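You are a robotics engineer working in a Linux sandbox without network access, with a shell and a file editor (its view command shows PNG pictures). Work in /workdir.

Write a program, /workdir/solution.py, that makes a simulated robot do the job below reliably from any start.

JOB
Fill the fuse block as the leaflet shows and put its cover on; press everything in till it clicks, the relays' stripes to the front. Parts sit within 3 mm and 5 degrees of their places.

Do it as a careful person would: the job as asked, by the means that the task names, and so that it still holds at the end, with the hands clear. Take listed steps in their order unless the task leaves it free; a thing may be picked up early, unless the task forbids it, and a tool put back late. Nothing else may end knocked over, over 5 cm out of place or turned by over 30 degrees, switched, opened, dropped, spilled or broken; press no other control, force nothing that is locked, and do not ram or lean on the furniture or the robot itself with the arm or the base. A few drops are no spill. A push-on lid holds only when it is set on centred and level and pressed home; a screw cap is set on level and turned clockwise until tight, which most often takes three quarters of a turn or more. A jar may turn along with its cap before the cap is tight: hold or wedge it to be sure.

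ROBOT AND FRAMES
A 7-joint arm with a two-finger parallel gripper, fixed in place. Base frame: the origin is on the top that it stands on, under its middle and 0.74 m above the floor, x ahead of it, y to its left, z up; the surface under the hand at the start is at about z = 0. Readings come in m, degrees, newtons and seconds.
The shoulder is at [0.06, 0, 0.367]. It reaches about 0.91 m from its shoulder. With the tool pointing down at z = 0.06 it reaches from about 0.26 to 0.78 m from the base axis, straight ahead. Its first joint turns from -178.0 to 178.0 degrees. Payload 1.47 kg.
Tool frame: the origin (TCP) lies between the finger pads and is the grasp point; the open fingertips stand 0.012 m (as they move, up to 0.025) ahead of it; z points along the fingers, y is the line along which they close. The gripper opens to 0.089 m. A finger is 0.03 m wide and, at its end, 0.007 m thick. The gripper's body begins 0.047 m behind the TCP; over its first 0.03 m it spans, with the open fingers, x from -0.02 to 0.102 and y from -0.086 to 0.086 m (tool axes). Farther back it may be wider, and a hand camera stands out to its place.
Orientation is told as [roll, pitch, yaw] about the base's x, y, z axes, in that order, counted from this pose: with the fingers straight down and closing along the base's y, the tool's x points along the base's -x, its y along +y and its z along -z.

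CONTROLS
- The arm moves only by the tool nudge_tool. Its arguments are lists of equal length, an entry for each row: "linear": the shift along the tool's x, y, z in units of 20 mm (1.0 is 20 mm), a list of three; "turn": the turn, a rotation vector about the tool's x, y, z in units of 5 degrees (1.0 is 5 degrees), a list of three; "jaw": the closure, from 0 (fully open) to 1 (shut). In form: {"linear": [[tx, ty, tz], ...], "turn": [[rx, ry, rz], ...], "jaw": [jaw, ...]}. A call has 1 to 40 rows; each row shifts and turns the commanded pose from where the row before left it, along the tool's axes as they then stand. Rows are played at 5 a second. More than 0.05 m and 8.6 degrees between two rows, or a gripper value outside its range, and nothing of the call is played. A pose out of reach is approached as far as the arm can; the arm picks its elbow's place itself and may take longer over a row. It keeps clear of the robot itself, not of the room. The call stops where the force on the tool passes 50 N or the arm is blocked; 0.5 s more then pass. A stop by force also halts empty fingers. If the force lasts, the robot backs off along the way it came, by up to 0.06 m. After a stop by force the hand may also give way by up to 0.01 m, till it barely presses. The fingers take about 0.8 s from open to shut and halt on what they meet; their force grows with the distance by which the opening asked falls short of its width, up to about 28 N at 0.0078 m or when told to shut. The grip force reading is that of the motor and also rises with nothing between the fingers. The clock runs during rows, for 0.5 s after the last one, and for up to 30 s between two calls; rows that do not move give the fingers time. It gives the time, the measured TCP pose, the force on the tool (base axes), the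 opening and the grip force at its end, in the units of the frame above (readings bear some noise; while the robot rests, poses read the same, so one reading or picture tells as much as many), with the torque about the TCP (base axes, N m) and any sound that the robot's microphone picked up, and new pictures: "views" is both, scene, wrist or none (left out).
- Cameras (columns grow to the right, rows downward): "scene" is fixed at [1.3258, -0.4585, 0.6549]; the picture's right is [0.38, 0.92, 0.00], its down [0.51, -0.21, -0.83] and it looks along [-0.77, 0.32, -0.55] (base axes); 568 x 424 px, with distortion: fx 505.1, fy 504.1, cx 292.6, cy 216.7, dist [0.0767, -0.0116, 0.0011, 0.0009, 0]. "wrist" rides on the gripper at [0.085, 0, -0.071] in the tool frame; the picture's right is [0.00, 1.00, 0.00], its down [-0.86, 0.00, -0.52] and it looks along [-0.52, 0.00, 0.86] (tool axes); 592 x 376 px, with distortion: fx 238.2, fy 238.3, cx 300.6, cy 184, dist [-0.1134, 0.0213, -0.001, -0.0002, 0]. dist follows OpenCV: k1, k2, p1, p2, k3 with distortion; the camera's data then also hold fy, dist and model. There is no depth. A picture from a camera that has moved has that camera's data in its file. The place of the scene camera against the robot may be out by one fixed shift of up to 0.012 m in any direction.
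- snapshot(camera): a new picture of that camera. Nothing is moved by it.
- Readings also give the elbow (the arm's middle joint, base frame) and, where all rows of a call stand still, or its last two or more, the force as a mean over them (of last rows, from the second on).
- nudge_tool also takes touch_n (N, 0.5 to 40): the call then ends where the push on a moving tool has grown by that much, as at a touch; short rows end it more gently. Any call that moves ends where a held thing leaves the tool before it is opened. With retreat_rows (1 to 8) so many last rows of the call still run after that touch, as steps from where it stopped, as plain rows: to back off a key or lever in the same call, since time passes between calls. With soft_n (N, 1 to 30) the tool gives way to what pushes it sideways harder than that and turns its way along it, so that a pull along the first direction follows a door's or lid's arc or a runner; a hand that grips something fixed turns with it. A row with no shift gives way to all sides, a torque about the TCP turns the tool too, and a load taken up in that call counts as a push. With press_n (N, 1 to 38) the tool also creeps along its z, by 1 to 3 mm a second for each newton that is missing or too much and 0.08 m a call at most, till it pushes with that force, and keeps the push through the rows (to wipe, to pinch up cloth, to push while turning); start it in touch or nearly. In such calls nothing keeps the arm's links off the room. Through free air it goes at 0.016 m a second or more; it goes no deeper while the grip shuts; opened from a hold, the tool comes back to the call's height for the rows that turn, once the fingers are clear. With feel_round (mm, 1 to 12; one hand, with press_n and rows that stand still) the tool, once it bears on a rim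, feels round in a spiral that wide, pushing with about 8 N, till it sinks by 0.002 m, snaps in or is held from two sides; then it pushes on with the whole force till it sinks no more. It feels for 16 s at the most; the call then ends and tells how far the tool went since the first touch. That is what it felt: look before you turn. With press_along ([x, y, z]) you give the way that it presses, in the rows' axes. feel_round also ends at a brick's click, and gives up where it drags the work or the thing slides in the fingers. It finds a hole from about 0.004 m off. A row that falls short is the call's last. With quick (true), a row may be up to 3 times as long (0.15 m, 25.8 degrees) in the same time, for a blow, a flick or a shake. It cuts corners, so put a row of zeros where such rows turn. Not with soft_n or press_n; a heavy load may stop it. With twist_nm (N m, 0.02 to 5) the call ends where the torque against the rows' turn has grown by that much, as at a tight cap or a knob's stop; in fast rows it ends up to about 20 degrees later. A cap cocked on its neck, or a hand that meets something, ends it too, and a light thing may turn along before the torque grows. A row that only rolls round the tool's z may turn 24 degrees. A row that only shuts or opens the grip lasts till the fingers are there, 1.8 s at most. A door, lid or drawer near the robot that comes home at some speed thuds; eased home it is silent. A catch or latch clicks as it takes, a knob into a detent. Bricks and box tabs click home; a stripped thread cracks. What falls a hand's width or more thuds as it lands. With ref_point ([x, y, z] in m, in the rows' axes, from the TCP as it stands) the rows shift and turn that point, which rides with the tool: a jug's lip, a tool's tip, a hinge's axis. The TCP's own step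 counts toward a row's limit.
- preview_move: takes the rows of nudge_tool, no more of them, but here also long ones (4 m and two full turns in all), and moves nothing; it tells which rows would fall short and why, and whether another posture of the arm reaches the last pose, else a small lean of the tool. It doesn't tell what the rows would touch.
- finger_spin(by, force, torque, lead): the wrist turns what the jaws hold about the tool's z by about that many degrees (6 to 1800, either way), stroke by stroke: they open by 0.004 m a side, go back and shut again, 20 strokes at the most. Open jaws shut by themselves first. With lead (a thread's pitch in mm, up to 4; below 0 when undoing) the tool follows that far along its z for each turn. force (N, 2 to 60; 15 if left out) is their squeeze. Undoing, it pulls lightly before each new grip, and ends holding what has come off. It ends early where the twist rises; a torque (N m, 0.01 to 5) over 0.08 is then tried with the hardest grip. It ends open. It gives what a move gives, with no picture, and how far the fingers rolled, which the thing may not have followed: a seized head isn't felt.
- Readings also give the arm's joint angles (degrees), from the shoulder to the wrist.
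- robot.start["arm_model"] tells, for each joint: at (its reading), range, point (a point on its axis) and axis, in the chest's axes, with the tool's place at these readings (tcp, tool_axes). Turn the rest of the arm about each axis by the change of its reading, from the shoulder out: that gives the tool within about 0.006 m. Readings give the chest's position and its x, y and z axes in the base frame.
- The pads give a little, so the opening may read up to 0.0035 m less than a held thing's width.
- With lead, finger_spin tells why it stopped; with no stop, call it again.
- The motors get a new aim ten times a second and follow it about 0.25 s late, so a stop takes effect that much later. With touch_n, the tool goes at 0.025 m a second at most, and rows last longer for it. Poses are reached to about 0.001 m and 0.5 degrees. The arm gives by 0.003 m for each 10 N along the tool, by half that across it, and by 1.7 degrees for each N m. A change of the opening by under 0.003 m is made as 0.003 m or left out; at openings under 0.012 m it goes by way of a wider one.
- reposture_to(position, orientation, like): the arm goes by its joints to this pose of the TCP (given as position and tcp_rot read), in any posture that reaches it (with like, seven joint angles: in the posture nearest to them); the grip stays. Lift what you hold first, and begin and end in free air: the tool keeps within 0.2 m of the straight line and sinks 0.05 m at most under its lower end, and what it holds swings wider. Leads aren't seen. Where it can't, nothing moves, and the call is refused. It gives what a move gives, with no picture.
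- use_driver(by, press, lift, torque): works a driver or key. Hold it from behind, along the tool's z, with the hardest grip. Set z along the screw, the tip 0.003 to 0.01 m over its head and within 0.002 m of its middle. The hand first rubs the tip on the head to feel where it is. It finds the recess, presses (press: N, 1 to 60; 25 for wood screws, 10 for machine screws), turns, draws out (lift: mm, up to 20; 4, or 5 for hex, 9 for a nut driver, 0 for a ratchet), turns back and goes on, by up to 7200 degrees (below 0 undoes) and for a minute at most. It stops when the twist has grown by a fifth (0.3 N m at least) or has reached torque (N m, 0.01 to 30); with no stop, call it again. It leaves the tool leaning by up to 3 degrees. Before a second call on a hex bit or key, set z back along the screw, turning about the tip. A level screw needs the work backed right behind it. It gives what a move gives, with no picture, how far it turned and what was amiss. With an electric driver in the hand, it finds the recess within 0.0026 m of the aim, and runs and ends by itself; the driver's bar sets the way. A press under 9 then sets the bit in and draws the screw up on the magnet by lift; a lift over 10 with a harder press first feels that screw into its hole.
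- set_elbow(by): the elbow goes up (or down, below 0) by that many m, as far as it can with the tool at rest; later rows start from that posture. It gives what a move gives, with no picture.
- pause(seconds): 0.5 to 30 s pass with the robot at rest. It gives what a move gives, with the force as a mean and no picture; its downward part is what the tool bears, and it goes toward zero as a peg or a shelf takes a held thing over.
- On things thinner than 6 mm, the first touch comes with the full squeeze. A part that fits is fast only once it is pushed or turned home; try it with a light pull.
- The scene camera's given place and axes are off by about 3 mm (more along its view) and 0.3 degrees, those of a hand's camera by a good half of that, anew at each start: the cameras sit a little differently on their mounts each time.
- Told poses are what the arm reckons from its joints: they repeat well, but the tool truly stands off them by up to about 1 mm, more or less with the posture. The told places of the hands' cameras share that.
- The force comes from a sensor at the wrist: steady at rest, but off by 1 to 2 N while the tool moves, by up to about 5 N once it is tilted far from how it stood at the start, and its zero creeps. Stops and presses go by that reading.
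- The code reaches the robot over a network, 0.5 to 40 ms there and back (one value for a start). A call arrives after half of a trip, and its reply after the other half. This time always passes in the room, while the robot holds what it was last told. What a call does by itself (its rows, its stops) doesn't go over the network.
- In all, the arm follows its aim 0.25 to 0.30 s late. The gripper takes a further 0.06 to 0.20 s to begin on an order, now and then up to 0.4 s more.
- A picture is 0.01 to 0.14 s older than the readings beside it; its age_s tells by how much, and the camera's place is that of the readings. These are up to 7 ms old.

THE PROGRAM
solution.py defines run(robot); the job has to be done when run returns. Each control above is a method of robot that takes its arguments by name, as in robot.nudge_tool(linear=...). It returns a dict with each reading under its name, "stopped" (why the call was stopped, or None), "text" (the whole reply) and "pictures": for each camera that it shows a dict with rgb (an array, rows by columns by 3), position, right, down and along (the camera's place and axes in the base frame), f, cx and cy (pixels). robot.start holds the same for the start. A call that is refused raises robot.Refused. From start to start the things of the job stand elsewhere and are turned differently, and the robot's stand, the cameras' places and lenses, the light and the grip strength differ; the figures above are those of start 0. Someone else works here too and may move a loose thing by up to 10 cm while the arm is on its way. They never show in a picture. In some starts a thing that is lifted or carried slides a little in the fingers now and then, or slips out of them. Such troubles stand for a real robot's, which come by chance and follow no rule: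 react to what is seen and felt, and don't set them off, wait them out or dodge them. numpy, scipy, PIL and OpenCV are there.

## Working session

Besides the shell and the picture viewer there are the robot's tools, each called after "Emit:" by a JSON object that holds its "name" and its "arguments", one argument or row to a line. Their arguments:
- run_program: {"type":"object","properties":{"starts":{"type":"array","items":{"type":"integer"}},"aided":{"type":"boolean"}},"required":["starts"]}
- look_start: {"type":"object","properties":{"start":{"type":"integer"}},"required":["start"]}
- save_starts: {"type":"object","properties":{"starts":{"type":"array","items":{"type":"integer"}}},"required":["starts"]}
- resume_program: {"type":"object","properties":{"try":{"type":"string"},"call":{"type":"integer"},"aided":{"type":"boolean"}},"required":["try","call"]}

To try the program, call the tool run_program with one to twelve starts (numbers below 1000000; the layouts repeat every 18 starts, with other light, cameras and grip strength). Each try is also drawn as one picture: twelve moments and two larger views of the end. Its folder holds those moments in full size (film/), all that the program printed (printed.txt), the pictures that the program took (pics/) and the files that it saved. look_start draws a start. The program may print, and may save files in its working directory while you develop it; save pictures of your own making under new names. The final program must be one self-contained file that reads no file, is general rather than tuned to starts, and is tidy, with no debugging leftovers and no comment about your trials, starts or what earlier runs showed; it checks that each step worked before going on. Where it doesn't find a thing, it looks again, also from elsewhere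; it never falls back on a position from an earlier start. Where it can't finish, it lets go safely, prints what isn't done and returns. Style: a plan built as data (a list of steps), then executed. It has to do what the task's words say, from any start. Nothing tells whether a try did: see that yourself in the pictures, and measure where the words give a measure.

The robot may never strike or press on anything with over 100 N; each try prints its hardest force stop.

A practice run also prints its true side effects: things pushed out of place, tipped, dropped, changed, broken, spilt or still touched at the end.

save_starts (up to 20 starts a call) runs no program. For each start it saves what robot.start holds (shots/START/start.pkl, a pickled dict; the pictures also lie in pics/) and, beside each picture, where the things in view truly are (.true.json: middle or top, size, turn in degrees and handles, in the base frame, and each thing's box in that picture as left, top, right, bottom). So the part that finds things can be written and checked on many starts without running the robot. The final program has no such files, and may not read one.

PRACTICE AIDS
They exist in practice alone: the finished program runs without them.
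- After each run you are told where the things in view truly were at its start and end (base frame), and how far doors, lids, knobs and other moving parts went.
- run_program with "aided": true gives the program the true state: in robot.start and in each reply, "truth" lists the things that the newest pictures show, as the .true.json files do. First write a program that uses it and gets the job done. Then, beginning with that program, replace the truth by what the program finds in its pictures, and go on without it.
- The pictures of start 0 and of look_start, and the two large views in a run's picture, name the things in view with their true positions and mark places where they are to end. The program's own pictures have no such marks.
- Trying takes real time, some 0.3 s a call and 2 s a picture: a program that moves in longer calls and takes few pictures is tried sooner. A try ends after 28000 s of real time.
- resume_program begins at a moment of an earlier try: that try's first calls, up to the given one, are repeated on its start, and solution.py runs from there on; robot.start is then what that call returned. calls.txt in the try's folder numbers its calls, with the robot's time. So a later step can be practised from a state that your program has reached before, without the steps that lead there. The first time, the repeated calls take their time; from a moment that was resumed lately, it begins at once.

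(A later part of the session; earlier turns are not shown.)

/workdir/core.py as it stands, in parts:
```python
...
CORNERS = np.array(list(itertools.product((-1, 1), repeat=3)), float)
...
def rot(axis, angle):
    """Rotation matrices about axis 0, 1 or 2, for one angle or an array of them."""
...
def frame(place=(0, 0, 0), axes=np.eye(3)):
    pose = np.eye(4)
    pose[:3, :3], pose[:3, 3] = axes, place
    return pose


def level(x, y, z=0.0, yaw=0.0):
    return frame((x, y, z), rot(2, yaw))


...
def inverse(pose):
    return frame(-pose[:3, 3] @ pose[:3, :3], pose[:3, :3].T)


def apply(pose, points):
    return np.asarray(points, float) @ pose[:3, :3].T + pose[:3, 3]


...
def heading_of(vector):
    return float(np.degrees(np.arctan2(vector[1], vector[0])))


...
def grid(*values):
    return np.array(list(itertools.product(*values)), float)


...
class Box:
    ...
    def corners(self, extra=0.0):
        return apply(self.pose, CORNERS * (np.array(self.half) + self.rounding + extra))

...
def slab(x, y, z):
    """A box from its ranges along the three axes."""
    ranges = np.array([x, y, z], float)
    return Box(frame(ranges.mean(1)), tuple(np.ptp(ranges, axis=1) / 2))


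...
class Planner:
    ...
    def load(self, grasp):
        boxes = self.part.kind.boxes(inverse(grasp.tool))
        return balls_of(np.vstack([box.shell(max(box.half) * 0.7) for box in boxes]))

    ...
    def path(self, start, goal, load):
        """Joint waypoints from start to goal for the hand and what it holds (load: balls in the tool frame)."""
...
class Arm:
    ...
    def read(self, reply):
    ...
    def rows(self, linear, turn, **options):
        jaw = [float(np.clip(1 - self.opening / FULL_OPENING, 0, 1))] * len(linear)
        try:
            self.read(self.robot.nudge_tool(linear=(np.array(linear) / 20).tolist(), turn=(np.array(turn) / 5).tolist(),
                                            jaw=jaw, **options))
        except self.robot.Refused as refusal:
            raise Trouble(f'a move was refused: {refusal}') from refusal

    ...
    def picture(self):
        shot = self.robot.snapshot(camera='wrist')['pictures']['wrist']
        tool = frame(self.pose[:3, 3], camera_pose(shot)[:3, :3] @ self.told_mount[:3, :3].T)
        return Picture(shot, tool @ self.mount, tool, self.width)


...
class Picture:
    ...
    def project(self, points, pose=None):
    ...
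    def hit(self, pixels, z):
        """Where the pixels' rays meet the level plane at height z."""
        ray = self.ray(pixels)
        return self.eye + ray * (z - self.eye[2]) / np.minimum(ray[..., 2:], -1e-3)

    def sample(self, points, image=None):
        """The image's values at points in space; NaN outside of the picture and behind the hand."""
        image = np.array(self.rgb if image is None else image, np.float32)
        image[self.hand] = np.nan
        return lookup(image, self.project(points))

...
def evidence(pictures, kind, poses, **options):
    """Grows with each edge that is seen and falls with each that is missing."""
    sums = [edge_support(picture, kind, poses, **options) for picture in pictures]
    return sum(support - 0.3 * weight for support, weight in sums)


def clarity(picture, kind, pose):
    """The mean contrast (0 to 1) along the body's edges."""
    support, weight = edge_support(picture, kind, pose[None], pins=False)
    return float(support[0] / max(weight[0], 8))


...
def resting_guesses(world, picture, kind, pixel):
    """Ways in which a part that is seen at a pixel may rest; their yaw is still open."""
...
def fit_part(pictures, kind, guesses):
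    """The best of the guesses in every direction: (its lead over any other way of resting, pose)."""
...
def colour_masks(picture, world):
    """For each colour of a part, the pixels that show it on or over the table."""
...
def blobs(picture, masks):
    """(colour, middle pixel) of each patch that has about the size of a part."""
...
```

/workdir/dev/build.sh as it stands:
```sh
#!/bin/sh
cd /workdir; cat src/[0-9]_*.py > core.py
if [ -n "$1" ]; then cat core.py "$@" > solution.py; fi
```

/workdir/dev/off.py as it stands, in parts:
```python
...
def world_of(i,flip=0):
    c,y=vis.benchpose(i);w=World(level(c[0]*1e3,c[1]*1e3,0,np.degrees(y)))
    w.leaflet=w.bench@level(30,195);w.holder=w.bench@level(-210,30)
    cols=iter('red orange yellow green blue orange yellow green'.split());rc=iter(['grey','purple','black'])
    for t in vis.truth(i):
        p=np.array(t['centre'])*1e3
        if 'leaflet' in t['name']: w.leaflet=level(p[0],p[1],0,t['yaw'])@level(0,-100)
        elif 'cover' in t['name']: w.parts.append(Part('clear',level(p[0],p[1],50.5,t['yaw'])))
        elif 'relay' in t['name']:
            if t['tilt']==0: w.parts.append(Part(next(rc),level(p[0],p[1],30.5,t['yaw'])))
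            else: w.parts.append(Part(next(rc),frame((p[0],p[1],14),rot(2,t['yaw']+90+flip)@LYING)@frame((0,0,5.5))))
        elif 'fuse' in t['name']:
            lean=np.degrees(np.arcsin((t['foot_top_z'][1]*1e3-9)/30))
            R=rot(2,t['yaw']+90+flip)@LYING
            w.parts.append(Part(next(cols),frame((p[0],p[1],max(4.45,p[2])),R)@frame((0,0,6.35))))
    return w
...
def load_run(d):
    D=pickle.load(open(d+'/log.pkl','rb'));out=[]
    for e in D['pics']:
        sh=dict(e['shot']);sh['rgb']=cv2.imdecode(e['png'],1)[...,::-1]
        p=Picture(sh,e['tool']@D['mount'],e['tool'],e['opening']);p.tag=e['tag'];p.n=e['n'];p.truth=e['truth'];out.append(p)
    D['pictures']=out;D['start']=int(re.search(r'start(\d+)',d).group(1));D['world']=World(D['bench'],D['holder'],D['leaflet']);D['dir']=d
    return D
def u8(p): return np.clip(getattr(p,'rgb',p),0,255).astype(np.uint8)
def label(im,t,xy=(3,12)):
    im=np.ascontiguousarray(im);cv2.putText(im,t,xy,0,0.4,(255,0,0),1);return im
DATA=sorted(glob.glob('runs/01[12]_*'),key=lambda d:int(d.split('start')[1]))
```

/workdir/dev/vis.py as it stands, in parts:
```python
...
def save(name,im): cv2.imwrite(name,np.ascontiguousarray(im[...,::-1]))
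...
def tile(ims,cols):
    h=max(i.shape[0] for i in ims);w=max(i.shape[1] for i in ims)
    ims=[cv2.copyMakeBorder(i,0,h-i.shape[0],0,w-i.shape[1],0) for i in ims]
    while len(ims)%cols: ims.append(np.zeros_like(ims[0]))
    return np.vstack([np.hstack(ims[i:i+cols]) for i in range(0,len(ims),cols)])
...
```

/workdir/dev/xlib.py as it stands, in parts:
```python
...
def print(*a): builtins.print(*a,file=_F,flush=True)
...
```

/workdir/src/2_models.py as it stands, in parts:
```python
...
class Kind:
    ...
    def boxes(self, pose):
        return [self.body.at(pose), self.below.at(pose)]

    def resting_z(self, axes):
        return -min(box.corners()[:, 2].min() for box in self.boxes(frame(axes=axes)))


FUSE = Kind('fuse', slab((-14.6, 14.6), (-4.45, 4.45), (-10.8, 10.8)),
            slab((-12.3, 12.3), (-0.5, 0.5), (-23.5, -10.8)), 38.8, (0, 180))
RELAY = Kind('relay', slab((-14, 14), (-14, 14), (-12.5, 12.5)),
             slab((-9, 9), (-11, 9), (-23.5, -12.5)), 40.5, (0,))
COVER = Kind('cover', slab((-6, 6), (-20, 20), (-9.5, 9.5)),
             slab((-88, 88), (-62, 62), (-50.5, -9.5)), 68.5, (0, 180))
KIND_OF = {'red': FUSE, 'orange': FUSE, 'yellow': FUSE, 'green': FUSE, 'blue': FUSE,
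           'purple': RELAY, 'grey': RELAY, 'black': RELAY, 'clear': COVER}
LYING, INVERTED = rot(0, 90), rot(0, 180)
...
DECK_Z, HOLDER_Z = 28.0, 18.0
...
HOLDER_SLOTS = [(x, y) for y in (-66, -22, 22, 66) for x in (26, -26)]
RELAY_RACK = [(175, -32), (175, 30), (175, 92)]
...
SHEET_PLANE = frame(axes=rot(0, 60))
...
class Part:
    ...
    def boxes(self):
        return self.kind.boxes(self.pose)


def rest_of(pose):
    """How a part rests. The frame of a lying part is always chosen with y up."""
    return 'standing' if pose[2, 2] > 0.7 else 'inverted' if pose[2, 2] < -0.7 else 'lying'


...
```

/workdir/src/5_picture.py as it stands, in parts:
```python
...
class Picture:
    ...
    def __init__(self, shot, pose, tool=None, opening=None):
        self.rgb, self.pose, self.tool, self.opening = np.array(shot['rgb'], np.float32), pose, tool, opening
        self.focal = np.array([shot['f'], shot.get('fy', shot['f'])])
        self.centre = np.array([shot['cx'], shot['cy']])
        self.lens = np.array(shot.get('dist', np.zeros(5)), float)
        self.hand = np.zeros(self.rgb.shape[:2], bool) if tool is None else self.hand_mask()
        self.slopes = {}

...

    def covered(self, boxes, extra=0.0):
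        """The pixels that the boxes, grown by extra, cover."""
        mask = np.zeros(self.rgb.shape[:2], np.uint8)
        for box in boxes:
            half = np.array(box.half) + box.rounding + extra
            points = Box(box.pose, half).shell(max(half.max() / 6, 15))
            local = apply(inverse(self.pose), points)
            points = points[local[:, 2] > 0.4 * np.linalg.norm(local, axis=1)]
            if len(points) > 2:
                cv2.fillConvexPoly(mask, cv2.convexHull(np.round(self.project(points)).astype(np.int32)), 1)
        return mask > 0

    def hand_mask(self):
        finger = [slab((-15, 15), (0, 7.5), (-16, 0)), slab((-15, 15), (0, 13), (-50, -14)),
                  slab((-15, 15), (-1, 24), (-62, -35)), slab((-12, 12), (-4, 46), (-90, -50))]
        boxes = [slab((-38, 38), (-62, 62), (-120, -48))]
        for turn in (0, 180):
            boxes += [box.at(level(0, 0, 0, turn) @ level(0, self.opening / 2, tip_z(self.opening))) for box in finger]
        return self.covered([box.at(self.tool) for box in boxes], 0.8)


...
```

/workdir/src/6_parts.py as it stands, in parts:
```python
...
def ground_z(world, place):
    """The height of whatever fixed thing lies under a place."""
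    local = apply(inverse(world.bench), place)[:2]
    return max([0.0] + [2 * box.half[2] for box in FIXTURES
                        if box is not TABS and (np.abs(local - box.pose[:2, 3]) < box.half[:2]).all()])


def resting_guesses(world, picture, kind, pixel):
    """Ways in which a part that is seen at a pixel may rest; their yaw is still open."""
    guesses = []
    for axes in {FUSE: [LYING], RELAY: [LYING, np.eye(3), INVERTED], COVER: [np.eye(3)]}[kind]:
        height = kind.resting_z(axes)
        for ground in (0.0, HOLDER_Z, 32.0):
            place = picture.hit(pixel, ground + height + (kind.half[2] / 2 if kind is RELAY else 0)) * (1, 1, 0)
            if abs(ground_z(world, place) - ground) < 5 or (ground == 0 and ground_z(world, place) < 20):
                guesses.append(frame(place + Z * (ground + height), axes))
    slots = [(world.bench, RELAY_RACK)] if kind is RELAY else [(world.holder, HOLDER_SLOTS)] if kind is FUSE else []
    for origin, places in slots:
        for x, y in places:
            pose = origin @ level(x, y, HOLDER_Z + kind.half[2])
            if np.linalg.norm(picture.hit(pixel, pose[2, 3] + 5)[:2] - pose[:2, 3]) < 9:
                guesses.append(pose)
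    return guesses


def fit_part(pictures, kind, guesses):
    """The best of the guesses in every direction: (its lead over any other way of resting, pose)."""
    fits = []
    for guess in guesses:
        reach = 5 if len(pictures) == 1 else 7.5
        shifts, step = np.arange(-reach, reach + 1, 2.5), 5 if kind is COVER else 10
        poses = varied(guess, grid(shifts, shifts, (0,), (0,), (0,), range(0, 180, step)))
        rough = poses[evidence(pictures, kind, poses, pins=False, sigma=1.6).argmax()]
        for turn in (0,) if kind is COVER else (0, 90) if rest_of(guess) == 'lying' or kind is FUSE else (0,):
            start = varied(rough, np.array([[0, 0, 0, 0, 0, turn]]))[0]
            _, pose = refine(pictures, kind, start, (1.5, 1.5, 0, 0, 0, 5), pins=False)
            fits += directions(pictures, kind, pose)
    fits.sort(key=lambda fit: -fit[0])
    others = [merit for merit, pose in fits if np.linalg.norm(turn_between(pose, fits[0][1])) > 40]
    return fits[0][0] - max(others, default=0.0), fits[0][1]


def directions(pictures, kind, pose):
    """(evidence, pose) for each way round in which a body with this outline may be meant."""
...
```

```bash
cd /workdir && dev/build.sh && cat >> dev/off.py <<'E'
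def all_truth(D):
    th={}
    for p in D['pictures']:
        for t in p.truth or []: th[(t['name'],tuple(t['centre']))]=t
    return list(th.values())
def full_world(D):
    w=D['world'];t=[t for t in all_truth(D) if 'leaflet' in t['name']][0]
    w.leaflet=level(t['centre'][0]*1e3,t['centre'][1]*1e3,0,t['yaw'])@level(0,-100)
    v=np.vstack([p.sample(apply(w.leaflet@SHEET_PLANE,grid(range(-200,201,10),(10,14),(0,)))) for p in D['pictures']]);v=v[np.isfinite(v).all(1)]
    m=np.median(v,0);w.white=m/m.mean();D['paper']=m
    return w
def draw(im,p,boxes,col,sc=1):
    for b in boxes:
        c=b.corners()
        for i in range(8):
            for j in range(i):
                if (CORNERS[i]!=CORNERS[j]).sum()==1:
                    uv=(p.project(np.linspace(c[i],c[j],6))+.5)*sc-.5
                    cv2.polylines(im,[np.round(uv*16).astype(np.int32)],False,col,1,cv2.LINE_AA,4)
    return im
E
cat > dev/d1.py <<'E'
from off import *
ims=[]
for d in DATA:
    D=load_run(d);w=full_world(D);T=[t for t in all_truth(D) if 'leaflet' not in t['name']]
    C=np.array([np.array(t['centre'])*1e3 for t in T]);seen={i:[] for i in range(len(T))};false=[]
    for k,p in enumerate(D['pictures']):
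        if p.tag=='leaflet': continue
        masks,free=colour_masks(p,w)
        for c,px in blobs(p,masks):
            ray=p.ray(px);ray/=np.linalg.norm(ray);cc=C+[[0,0,20*('cover' in t['name'])] for t in T]
            dd=np.linalg.norm(np.cross(cc-p.eye,ray),axis=1);i=dd.argmin()
            if dd[i]<20: seen[i].append(c)
            else: false.append((k,c,tuple(np.round(apply(inverse(w.bench),p.hit(px,10))[:2]).astype(int).tolist())))
    from collections import Counter
    print(D['start'],D['paper'],' | '.join(T[i]['name'][-5:]+':'+','.join('%s%d'%(c[:3],n) for c,n in Counter(s).items()) for i,s in seen.items()))
    print('    false',false)
E
python3 dev/d1.py
```

```text
0 [198.9 198.8 191.1]  fuse:gre2 |  fuse:blu7 |  fuse: |  fuse:ora7 |  fuse:red7 |  fuse:yel5 |  fuse:ora6 |  fuse:gre7 | relay:gre6 | relay:pur5 | relay:bla6,gre1 | cover:bla3 |  tape:gre2
    false [(2, 'grey', (324, 152)), (4, 'grey', (453, -379)), (11, 'black', (-418, 227)), (11, 'grey', (-90, -372)), (13, 'grey', (370, 2))]
1 [215.5 211.9 203.7]  fuse:gre4 |  fuse:blu10,gre1 |  fuse:yel6 |  fuse:ora8 |  fuse:red7 |  fuse:yel8 |  fuse:ora4 |  fuse:gre1,gre4 | relay:bla4,gre6 | relay:pur8 | relay:bla3,gre6 | cover:bla3 |  tape:
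    false [(0, 'grey', (328, -53)), (3, 'grey', (273, -51)), (4, 'black', (134, -184)), (7, 'grey', (127, -383)), (8, 'grey', (294, -58)), (11, 'black', (210, -268)), (14, 'grey', (373, 72))]
2 [170.  162.6 147.3]  fuse:gre11 |  fuse:blu9 |  fuse:yel7 |  fuse:ora6 |  fuse:red3 |  fuse:yel8,gre1 |  fuse:ora10 |  fuse:gre3,gre7 | relay:gre9,bla1 | relay:pur9 | relay:bla5,gre4 | cover:bla3 |  tape:gre1
    false [(0, 'grey', (135, -383)), (10, 'grey', (338, -65)), (11, 'grey', (129, -379)), (12, 'grey', (334, 1)), (17, 'grey', (288, -8))]
4 [209.5 210.7 194.8]  fuse:gre6 |  fuse:blu6,gre1 |  fuse:yel7 |  fuse:ora7 |  fuse:gre1,red4 |  fuse:yel3 |  fuse:ora3 |  fuse:gre6 | relay:gre7 | relay:pur6 | relay:gre2,bla2 | cover:bla3 |  tape:
    false [(0, 'grey', (315, -98)), (7, 'grey', (263, 38)), (8, 'grey', (-220, -380)), (8, 'grey', (-263, 225)), (8, 'grey', (-204, 186)), (9, 'grey', (-204, 180)), (10, 'grey', (313, -69)), (10, 'grey', (398, -48)), (11, 'grey', (290, -49)), (11, 'grey', (167, -381)), (11, 'grey', (261, 35)), (13, 'grey', (379, -378)), (14, 'grey', (354, 77)), (14, 'grey', (267, 48)), (14, 'grey', (400, -17)), (14, 'grey', (296, 8)), (14, 'grey', (305, -104))]
5 [199.6 204.2 200.8]  fuse:gre1,gre4 |  fuse:blu10,gre1 |  fuse:yel10,gre1 |  fuse:ora7,gre1 |  fuse:red3 |  fuse:yel5 |  fuse:ora8 |  fuse:gre9 | relay:gre9,bla1 | relay:pur7 | relay:bla7,gre2 | cover:bla5 |  tape:
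    false [(1, 'black', (-433, 251)), (2, 'grey', (255, 20)), (2, 'grey', (246, -41)), (8, 'grey', (-146, -377)), (9, 'grey', (-119, -375)), (9, 'grey', (133, -376)), (10, 'grey', (324, 47)), (11, 'grey', (255, -32)), (12, 'black', (-151, -19)), (13, 'grey', (250, 11)), (14, 'black', (-153, 58)), (17, 'grey', (373, -101)), (17, 'grey', (280, -67))]
6 [218.  210.7 198.5]  fuse:gre2,gre5 |  fuse:gre1,blu2 |  fuse:yel7 |  fuse:ora6 |  fuse:red7,gre1 |  fuse:yel10 |  fuse:ora8 |  fuse:gre10 | relay:gre3,bla1 | relay:pur4 | relay:bla3,gre2 | cover:bla2 |  tape:gre1
    false [(0, 'grey', (180, -383)), (2, 'grey', (263, -13)), (7, 'grey', (312, -3)), (10, 'grey', (189, -377)), (11, 'black', (352, -120)), (11, 'grey', (384, -73)), (12, 'grey', (-160, -374)), (17, 'grey', (303, -9))]
9 [225.1 198.1 173.3]  fuse:gre9 |  fuse:blu8 |  fuse:yel3,gre1 |  fuse:ora7 |  fuse:red6 |  fuse:yel10 |  fuse:ora4 |  fuse:gre7,gre1 | relay:gre6 | relay:pur6 | relay:bla4 | cover:bla4 |  tape:
    false [(11, 'grey', (208, -379)), (15, 'grey', (429, 175)), (15, 'grey', (301, 87)), (15, 'grey', (387, 12)), (15, 'grey', (351, 32))]
10 [209.7 203.5 184.1]  fuse:gre3 |  fuse:blu2 |  fuse:yel4 |  fuse:ora2 |  fuse:red5 |  fuse:yel3 |  fuse:ora1 |  fuse:gre3 | relay:gre6 | relay:pur3,bla1 | relay:gre2,bla2 | cover:bla2 |  tape:
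    false [(8, 'grey', (317, 0))]
11 [180.1 169.5 155.3]  fuse:gre6 |  fuse:blu5 |  fuse:yel3 |  fuse:ora8 |  fuse:red6,gre2 |  fuse:yel5 |  fuse:ora3 |  fuse:gre9 | relay:gre8 | relay:pur6 | relay:bla5 | cover:bla5 |  tape:
    false [(7, 'grey', (393, -42)), (10, 'grey', (347, -37)), (10, 'grey', (375, 68)), (11, 'grey', (421, -57)), (11, 'grey', (348, -36)), (15, 'grey', (387, -48)), (15, 'grey', (495, -80))]
12 [196.5 188.4 171.8]  fuse:gre2 |  fuse:blu7 |  fuse:yel7 |  fuse:ora10 |  fuse:red9 |  fuse:yel8 |  fuse:ora8 |  fuse:gre4 | relay:gre7 | relay:pur7 | relay:bla5 | cover:bla3 |  tape:
    false [(7, 'grey', (390, -34)), (7, 'grey', (299, -43)), (10, 'grey', (310, -165)), (10, 'grey', (307, -10)), (11, 'grey', (315, -178)), (11, 'grey', (408, -158)), (11, 'grey', (275, -50)), (14, 'grey', (-7, -383)), (15, 'grey', (394, -39)), (15, 'grey', (291, -45)), (15, 'grey', (311, -151))]
13 [186.9 182.7 172.5]  fuse:gre8,gre1 |  fuse:blu6 |  fuse:yel6 |  fuse:ora6 |  fuse:red1 |  fuse:yel9 |  fuse:ora5 |  fuse:gre1 | relay:gre9 | relay:pur7 | relay:gre6,bla3 | cover:bla3 |  tape:gre1
    false [(10, 'grey', (333, -17)), (10, 'grey', (308, 89)), (11, 'grey', (280, -1))]
14 [214.2 211.5 209.3]  fuse:gre3 |  fuse:blu7 |  fuse:yel8 |  fuse:ora4 |  fuse:red4 |  fuse:yel4 |  fuse:ora4 |  fuse:gre5 | relay:gre5 | relay:pur9 | relay:bla4,gre2 | cover:bla2 |  tape:
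    false [(3, 'grey', (356, 71)), (7, 'grey', (327, 75)), (9, 'grey', (-373, -385)), (11, 'grey', (396, -85)), (12, 'grey', (279, 4)), (12, 'grey', (356, -77))]
15 [241.8 234.8 220. ]  fuse:gre7 |  fuse:blu7 |  fuse:yel2 |  fuse:ora6 |  fuse:red6 |  fuse:yel6 |  fuse:ora4 |  fuse:gre6,gre1 | relay:gre8 | relay:pur3 | relay:gre1,bla3 | cover:bla3 |  tape:
    false [(7, 'grey', (124, -379)), (11, 'grey', (144, -378)), (12, 'grey', (467, -166)), (13, 'grey', (345, 51)), (13, 'grey', (316, 22)), (13, 'grey', (313, -8)), (13, 'grey', (322, -69))]
16 [199.6 199.4 185.4]  fuse:gre7 |  fuse:blu9,gre1 |  fuse:yel9 |  fuse:ora4 |  fuse:red10 |  fuse:yel8 |  fuse:ora9 |  fuse:gre10,gre1 | relay:gre7 | relay:pur6 | relay:gre5,bla3 | cover:bla3 |  tape:
    false [(10, 'black', (-469, 218)), (12, 'grey', (-64, -377)), (15, 'grey', (352, -2))]
17 [217.3 218.8 209.9]  fuse:gre3 |  fuse:blu6 |  fuse:yel8 |  fuse:ora3 |  fuse:red5 |  fuse:yel9 |  fuse:ora3 |  fuse:gre6 | relay:gre7,bla1 | relay:pur6 | relay:bla5,gre4 | cover:bla2 |  tape:
    false [(10, 'black', (150, -144))]
```

```bash
cd /workdir && cat > dev/d2.py <<'E'
from off import *
st=int(sys.argv[1]);D=load_run([d for d in DATA if d.endswith('start%d'%st)][0]);w=full_world(D)
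ims=[]
for k in map(int,sys.argv[2:]):
    p=D['pictures'][k];im=u8(p).copy()
    masks,free=colour_masks(p,w)
    for c,px in blobs(p,masks): cv2.circle(im,tuple(px.astype(int)),14,(255,0,255),1);label(im,c,tuple(px.astype(int)+12))
    cs,_=cv2.findContours(np.uint8(free),cv2.RETR_LIST,cv2.CHAIN_APPROX_SIMPLE);cv2.drawContours(im,cs,-1,(0,255,255),1)
    ims.append(label(im,'%d %s'%(k,p.tag)))
vis.save('v/a.png',vis.tile(ims,2))
E
python3 dev/d2.py 0 0 4 5 6 7 11
```

```text
(no output)
```

View /workdir/v/a.png

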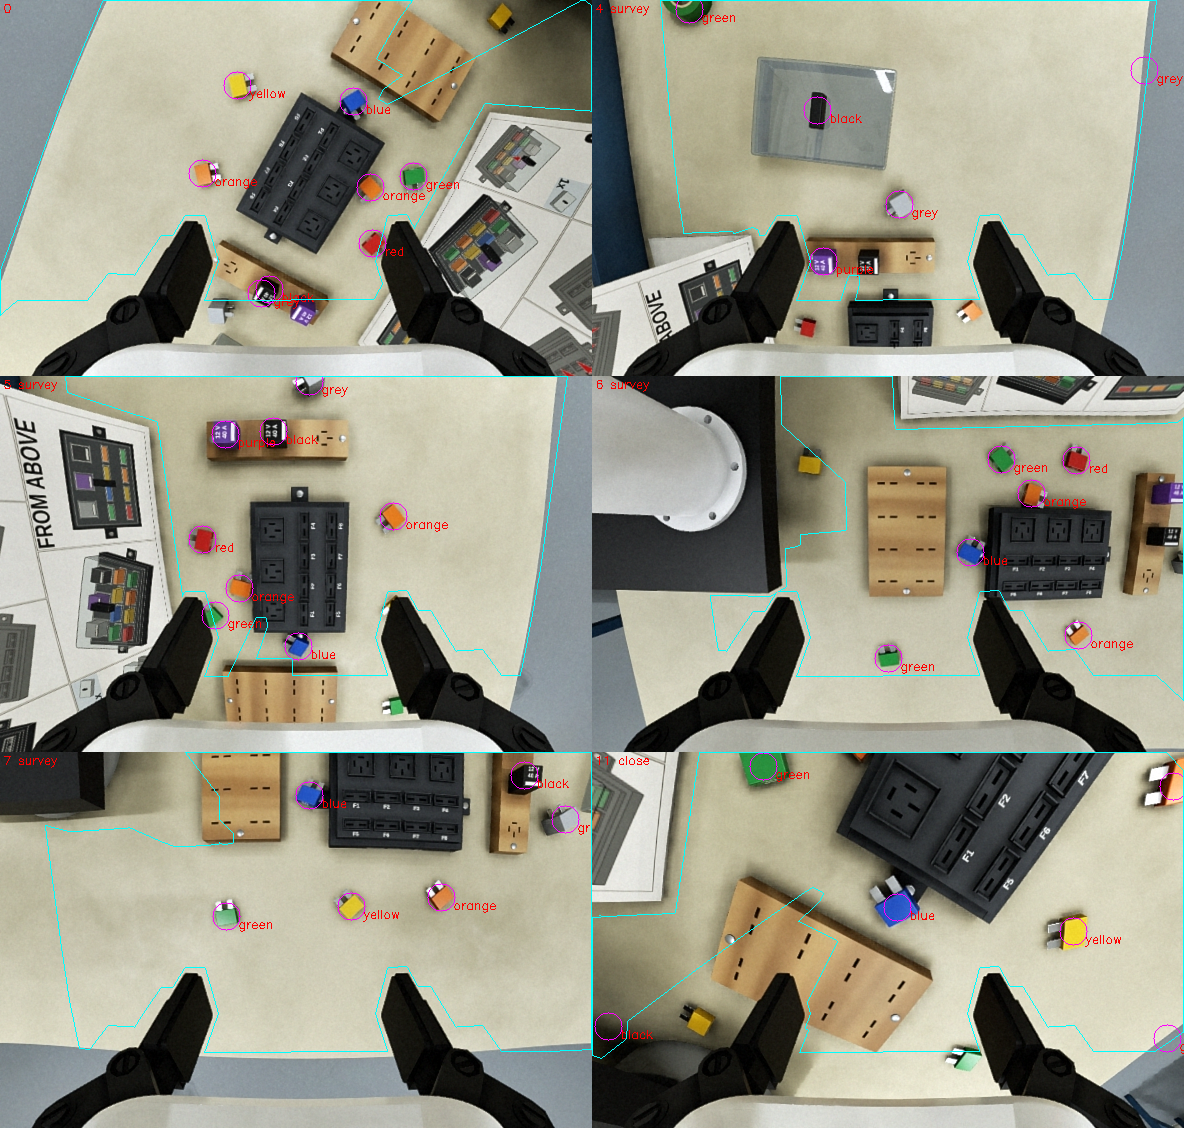

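```bash
cd /workdir && python3 - <<'E'
import re
s=open('src/5_picture.py').read()
old=s[s.index("    def covered(self"):s.index("    def hand_mask")]
new='''    def covered(self, boxes, extra=0.0):
        """The pixels in which the boxes, grown by extra, stand in front of the table."""
        mask = np.zeros(self.rays.shape[1:], bool)
        for box in boxes:
            half = np.float32(np.array(box.half) + box.rounding + extra)[:, None, None]
            eye = np.float32(apply(inverse(box.pose), self.eye))[:, None, None]
            pace = 1 / (np.tensordot(np.float32(box.pose[:3, :3].T), self.rays, 1) + np.float32(1e-9))
            enter, leave = (-eye * pace - half * np.abs(pace)).max(0), (-eye * pace + half * np.abs(pace)).min(0)
            mask |= (enter < leave) & (leave > 0) & (self.eye[2] + enter * self.rays[2] > -1)
        return cv2.resize(np.uint8(mask), self.rgb.shape[1::-1], interpolation=cv2.INTER_NEAREST) > 0

'''
s=s.replace(old,new)
s=s.replace('''        self.hand = np.zeros(self.rgb.shape[:2], bool) if tool''','''        rows, columns = (np.arange(0.5, size, 2) for size in self.rgb.shape[:2])
        self.rays = np.float32(self.ray(np.dstack(np.meshgrid(columns, rows)))).transpose(2, 0, 1).copy()
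        self.hand = np.zeros(self.rgb.shape[:2], bool) if tool''')
s=s.replace("slab((-38, 38), (-62, 62), (-120, -48))","slab((-33, 33), (-62, 62), (-120, -48))")
open('src/5_picture.py','w').write(s)
E
dev/build.sh; time python3 dev/d2.py 0 0 6 11 13
```

```text
real	0m0.988s
user	0m1.157s
sys	0m0.052s
```

View /workdir/v/a.png

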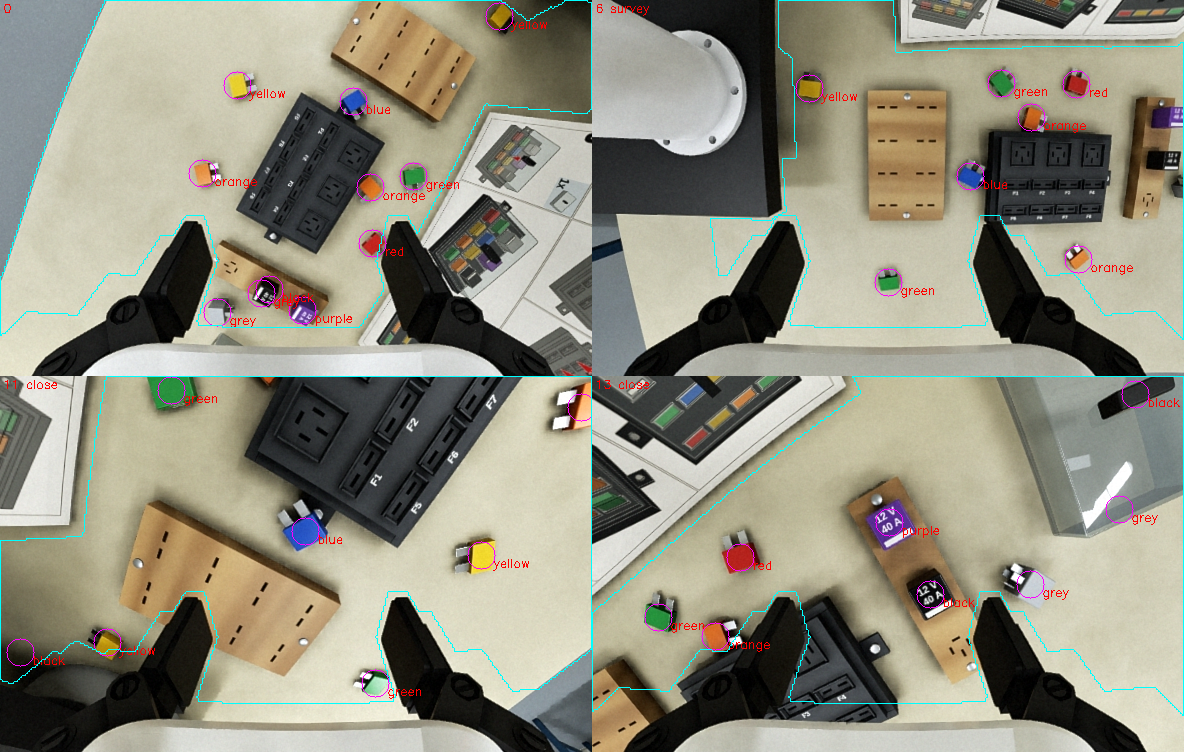

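```bash
cd /workdir && cat > dev/d3.py <<'E'
from off import *
from multiprocessing import Pool
MID={FUSE:-6.35,RELAY:-5.5,COVER:-20.5}
def one(d):
    D=load_run(d);w=full_world(D);T=[t for t in all_truth(D) if 'leaflet' not in t['name'] and 'tape' not in t['name']]
    C=np.array([np.array(t['centre'])*1e3 for t in T]);rows=[]
    for k,p in enumerate(D['pictures']):
        if p.tag=='leaflet': continue
        masks,free=colour_masks(p,w)
        for c,px in blobs(p,masks):
            ray=p.ray(px);ray/=np.linalg.norm(ray);cc=C+[[0,0,20*('cover' in t['name'])] for t in T]
            dd=np.linalg.norm(np.cross(cc-p.eye,ray),axis=1);i=dd.argmin();t=T[i]
            kind=KIND_OF[c]
            if dd[i]<20 and 'cover' in t['name'] and c=='black': kind=COVER
            real=dd[i]<20 and kind.name in t['name']
            t0=time.time();g=resting_guesses(w,p,kind,px)
            if not g: print('noguess',D['start'],k,c);continue
            lead,P=fit_part([p],kind,g)
            e=apply(P,(0,0,MID[kind]))-C[i]
            ya=(heading_of(P[:,0]) -t['yaw']+(90 if kind is not COVER and t['tilt'] else 0)+90)%180-90
            if kind is RELAY and t['tilt']==0: ya=(heading_of(P[:,0])-t['yaw']+180)%360-180
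            rows.append(dict(st=D['start'],k=k,c=c,kind=kind.name,real=real,lead=lead,clar=clarity(p,kind,P),ev=float(evidence([p],kind,P[None])[0]),e=e,ya=ya,dist=np.linalg.norm(p.eye-P[:3,3]),P=P,px=px,tilt=t['tilt'],top=t['foot_top_z'][1],t=time.time()-t0,rest=rest_of(P)))
    return rows
if __name__=='__main__':
    with Pool(2) as pl: R=sum(pl.map(one,DATA),[])
    pickle.dump(R,open('dev/fits.pkl','wb'))
E
cat > dev/d4.py <<'E'
from off import *
R=pickle.load(open('dev/fits.pkl','rb'))
print(len(R),'time',np.mean([r['t'] for r in R]))
for kind in ('fuse','relay','cover'):
  for lo,hi in ((0,230),(230,350),(350,600)):
    S=[r for r in R if r['real'] and r['kind']==kind and lo<r['dist']<=hi and not(kind=='fuse' and r['top']>0.010)]
    if not S: continue
    e=np.array([np.linalg.norm(r['e'][:2]) for r in S]);y=np.abs([r['ya'] for r in S]);ok=(e<3)&(y<8)
    print(kind,lo,hi,len(S),'ok',ok.sum(),'err',np.percentile(e[ok],(50,90)),'yaw',np.percentile(y[ok],(50,90)),'lead ok',np.percentile([r['lead'] for r,o in zip(S,ok) if o],(5,25,50)),'bad',np.percentile([r['lead'] for r,o in zip(S,ok) if not o]+[0],(50,90,100)),'clar ok',np.percentile([r['clar'] for r,o in zip(S,ok) if o],(1,10,50)).round(2).tolist())
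print('false clar',np.sort([round(r['clar'],2) for r in R if not r['real']])[::-1][:40].tolist())
E
export OMP_NUM_THREADS=1 OPENBLAS_NUM_THREADS=1; time python3 dev/d3.py; python3 dev/d4.py
```

```text
1311 time 0.0475521054911668
real	0m43.207s
user	1m14.716s
sys	0m1.141s
Traceback (most recent call last):
  File "/workdir/dev/d4.py", line 9, in <module>
    print(kind,lo,hi,len(S),'ok',ok.sum(),'err',np.percentile(e[ok],(50,90)),'yaw',np.percentile(y[ok],(50,90)),'lead ok',np.percentile([r['lead'] for r,o in zip(S,ok) if o],(5,25,50)),'bad',np.percentile([r['lead'] for r,o in zip(S,ok) if not o]+[0],(50,90,100)),'clar ok',np.percentile([r['clar'] for r,o in zip(S,ok) if o],(1,10,50)).round(2).tolist())
                                                ~~~~~~~~~~~~~^^^^^^^^^^^^^^^
IndexError: index -1 is out of bounds for axis 0 with size 0
```

```bash
cd /workdir && python3 - <<'E'
import sys;sys.path.insert(0,'dev')
from off import *
R=pickle.load(open('dev/fits.pkl','rb'))
for r in [r for r in R if r['st']==0 and r['k'] in (4,6,13)]: print(r['k'],r['c'],r['kind'],r['real'],r['rest'],r['e'],round(r['ya']),round(r['lead'],1),round(r['clar'],2),round(r['dist']))
E
```

```text
4 green fuse False lying [155.3 198.  -25.5] -68 0.9 0.61 487
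4 purple relay True standing [-3.7  2.9 -7. ] 0 1.9 0.75 367
4 orange fuse True lying [-1.5  1.1  0.5] -89 4.8 0.72 442
4 black cover True standing [ 0.2 -0.1  0. ] 0 45.3 0.72 306
4 grey relay True lying [-0.8 -0.2  0. ] 0 4.3 0.67 335
4 grey relay True standing [-3.8  2.5 -7. ] 179 0.0 0.85 356
6 green fuse True lying [-1.5  0.9  0.5] -89 2.2 0.77 380
6 green fuse True lying [ 4.1 -0.8  0.5] 26 0.7 0.72 392
6 blue fuse True lying [ 1.1 -0.8 -3.5] 86 7.5 0.78 356
6 red fuse True lying [-1.2 -0.6  0.5] -88 3.4 0.8 441
6 orange fuse True lying [-0.4 -0.6  0.5] -89 5.1 0.8 393
6 orange fuse True lying [-0.8  0.4  0.5] 81 3.7 0.73 484
6 yellow fuse True lying [-1.2  1.6  0.5] -89 5.2 0.76 365
13 green fuse True lying [-1.4  2.   0.5] -85 5.0 0.82 332
13 purple relay True standing [0.  1.2 0.4] 0 1.5 0.76 184
13 red fuse True lying [-0.4  0.9  0.5] -88 7.5 0.81 255
13 orange fuse True lying [0.5 9.3 0.5] -39 1.1 0.64 293
13 black cover True standing [ 0.7 -0.6  0. ] 0 37.5 0.73 260
13 black relay True standing [-0.3 -1.1 -7. ] -180 0.0 0.81 201
13 grey relay False lying [-26.4 -82.3 -16. ] 22 0.9 0.35 282
13 grey relay True lying [-0.8 -0.6  0. ] -4 10.5 0.62 241
```

```bash
cd /workdir && python3 - <<'E'
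s=open('src/6_parts.py').read()
old=s[s.index("def resting_guesses"):s.index("def fit_part")]
new='''def racked(world, picture, kind, pixel):
    """The pose of a part that is seen at a pixel, if that is one of the holders' places for it."""
    origin, places = {RELAY: (world.bench, RELAY_RACK), FUSE: (world.holder, HOLDER_SLOTS), COVER: (None, [])}[kind]
    for x, y in places:
        pose = origin @ level(x, y, HOLDER_Z + kind.half[2])
        if np.linalg.norm(picture.hit(pixel, pose[2, 3] + 3)[:2] - pose[:2, 3]) < 12:
            return pose
    return None


def resting_guesses(world, picture, kind, pixel):
    """Ways in which a part that is seen at a pixel may rest; their yaw is still open."""
    guesses = []
    for axes in {FUSE: [LYING], RELAY: [LYING, np.eye(3), INVERTED], COVER: [np.eye(3)]}[kind]:
        height = kind.resting_z(axes)
        for ground in (0.0, HOLDER_Z, 32.0):
            place = picture.hit(pixel, ground + height + 0.3 * kind.half @ np.abs(axes[2])) * (1, 1, 0)
            if abs(ground_z(world, place) - ground) < 5 or ground == 0:
                guesses.append(frame(place + Z * (ground + height), axes))
    return guesses


'''
s=s.replace(old,new)
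open('src/6_parts.py','w').write(s)
s=open('dev/off.py').read()
s=s.replace("R=rot(2,t['yaw']+90+flip)@LYING","R=rot(2,t['yaw']+flip)@LYING")
open('dev/off.py','w').write(s)
s=open('dev/d3.py').read()
s=s.replace("            lead,P=fit_part([p],kind,g)\n","""            rk=racked(w,p,kind,px)
            if rk is not None and kind is RELAY:
                f=sorted(directions([p],kind,rk),key=lambda f:-f[0]);lead,P=f[0][0]-f[1][0],f[0][1]
            else: lead,P=fit_part([p],kind,g)
""")
s=s.replace("+(90 if kind is not COVER and t['tilt'] else 0)+90)%180-90","+90)%180-90\n            if kind is RELAY: ya=(ya+45)%90-45")
s=s.replace("kind=kind.name,real","kind=kind.name+('R' if kind is RELAY and t['tilt']==0 else ''),real")
open('dev/d3.py','w').write(s)
s=open('dev/d4.py').read().replace("'relay','cover'","'relay','relayR','cover'")
open('dev/d4.py','w').write(s)
E
dev/build.sh; export OMP_NUM_THREADS=1 OPENBLAS_NUM_THREADS=1; python3 dev/d3.py; python3 dev/d4.py
```

```text
1311 time 0.03139054984377142
fuse 0 230 94 ok 88 err [0.7 1.5] yaw [0.9 2.4] lead ok [1.4 3.4 5.5] bad [1.  1.5 2. ] clar ok [0.65, 0.69, 0.74]
fuse 230 350 302 ok 244 err [1. 2.] yaw [1.6 5.5] lead ok [0.8 2.7 4.6] bad [1.2 3.1 8.3] clar ok [0.64, 0.7, 0.75]
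fuse 350 600 348 ok 257 err [1.1 2.1] yaw [2.3 6.1] lead ok [1.  2.6 3.6] bad [1.  3.  5.4] clar ok [0.66, 0.7, 0.74]
relay 0 230 32 ok 24 err [0.5 1. ] yaw [1.2 2.6] lead ok [1.6 2.9 4.6] bad [1.8 2.9 3.2] clar ok [0.54, 0.58, 0.72]
relay 230 350 37 ok 11 err [1.1 1.7] yaw [2.3 4.2] lead ok [0.5 2.1 3.6] bad [1.1 3.  5.3] clar ok [0.58, 0.59, 0.65]
relay 350 600 63 ok 20 err [1.3 2.7] yaw [1.9 6. ] lead ok [0.6 2.5 3.6] bad [0.9 2.6 5. ] clar ok [0.58, 0.61, 0.66]
relayR 0 230 53 ok 50 err [0.6 1.1] yaw [0.2 0.3] lead ok [0.  0.  2.7] bad [0.4 1.1 1.3] clar ok [0.58, 0.64, 0.75]
relayR 230 350 86 ok 75 err [0.6 1.1] yaw [0.2 0.3] lead ok [0.  0.  1.4] bad [0.5 4.3 7. ] clar ok [0.67, 0.7, 0.77]
relayR 350 600 56 ok 45 err [0.7 1.1] yaw [0.1 0.3] lead ok [0.  0.4 1.9] bad [1.7 5.1 6.6] clar ok [0.54, 0.67, 0.76]
cover 0 230 1 ok 1 err [0.8 0.8] yaw [0.2 0.2] lead ok [51.7 51.7 51.7] bad [0. 0. 0.] clar ok [0.71, 0.71, 0.71]
cover 230 350 39 ok 37 err [0.7 1.6] yaw [0.5 0.9] lead ok [25.  29.1 30.5] bad [ 7.9 36.  43.1] clar ok [0.59, 0.65, 0.69]
cover 350 600 8 ok 7 err [1.3 2.7] yaw [0.1 0.6] lead ok [50.2 51.7 53.2] bad [ 5.3  9.6 10.7] clar ok [0.72, 0.73, 0.75]
false clar [0.66, 0.65, 0.65, 0.61, 0.61, 0.61, 0.61, 0.6, 0.6, 0.58, 0.58, 0.58, 0.58, 0.57, 0.57, 0.56, 0.56, 0.56, 0.55, 0.55, 0.55, 0.55, 0.54, 0.54, 0.54, 0.54, 0.53, 0.5, 0.5, 0.49, 0.49, 0.49, 0.48, 0.47, 0.47, 0.47, 0.46, 0.45, 0.45, 0.45]
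```

```bash
cd /workdir && cat > dev/d5.py <<'E'
from off import *
R=pickle.load(open('dev/fits.pkl','rb'))
S=[r for r in R if eval(sys.argv[1])][:int(sys.argv[2]) if len(sys.argv)>2 else 40];Ds={};ims=[]
for r in S:
    if r['st'] not in Ds: Ds[r['st']]=load_run([d for d in DATA if d.endswith('start%d'%r['st'])][0])
    p=Ds[r['st']]['pictures'][r['k']];kind={'f':FUSE,'r':RELAY,'c':COVER}[r['kind'][0]]
    h=int((110 if kind is COVER else 30)*238/r['dist'])+2;sc=60/h;x,y=r['px']
    M=np.array([[sc,0,60-x*sc+.5*sc-.5],[0,sc,60-y*sc+.5*sc-.5]])
    big=cv2.resize(u8(p),None,fx=sc,fy=sc,interpolation=cv2.INTER_CUBIC);b2=draw(big.copy(),p,kind.boxes(r['P']),(255,0,255),sc)
    cut=lambda b:cv2.getRectSubPix(b,(120,120),(x*sc,y*sc))
    ims.append(label(np.hstack([cut(big),cut(b2)]),'%d/%d %s d%d l%.1f e%.0f y%.0f'%(r['st'],r['k'],r['rest'][:2],r['dist'],r['lead'],np.linalg.norm(r['e'][:2]),r['ya'])))
vis.save('v/a.png',vis.tile(ims,5))
E
python3 dev/d5.py "r['real'] and r['kind']=='fuse' and r['dist']<350 and r['top']<.01 and (np.linalg.norm(r['e'][:2])>3 or abs(r['ya'])>8)" 40
```

```text
(no output)
```

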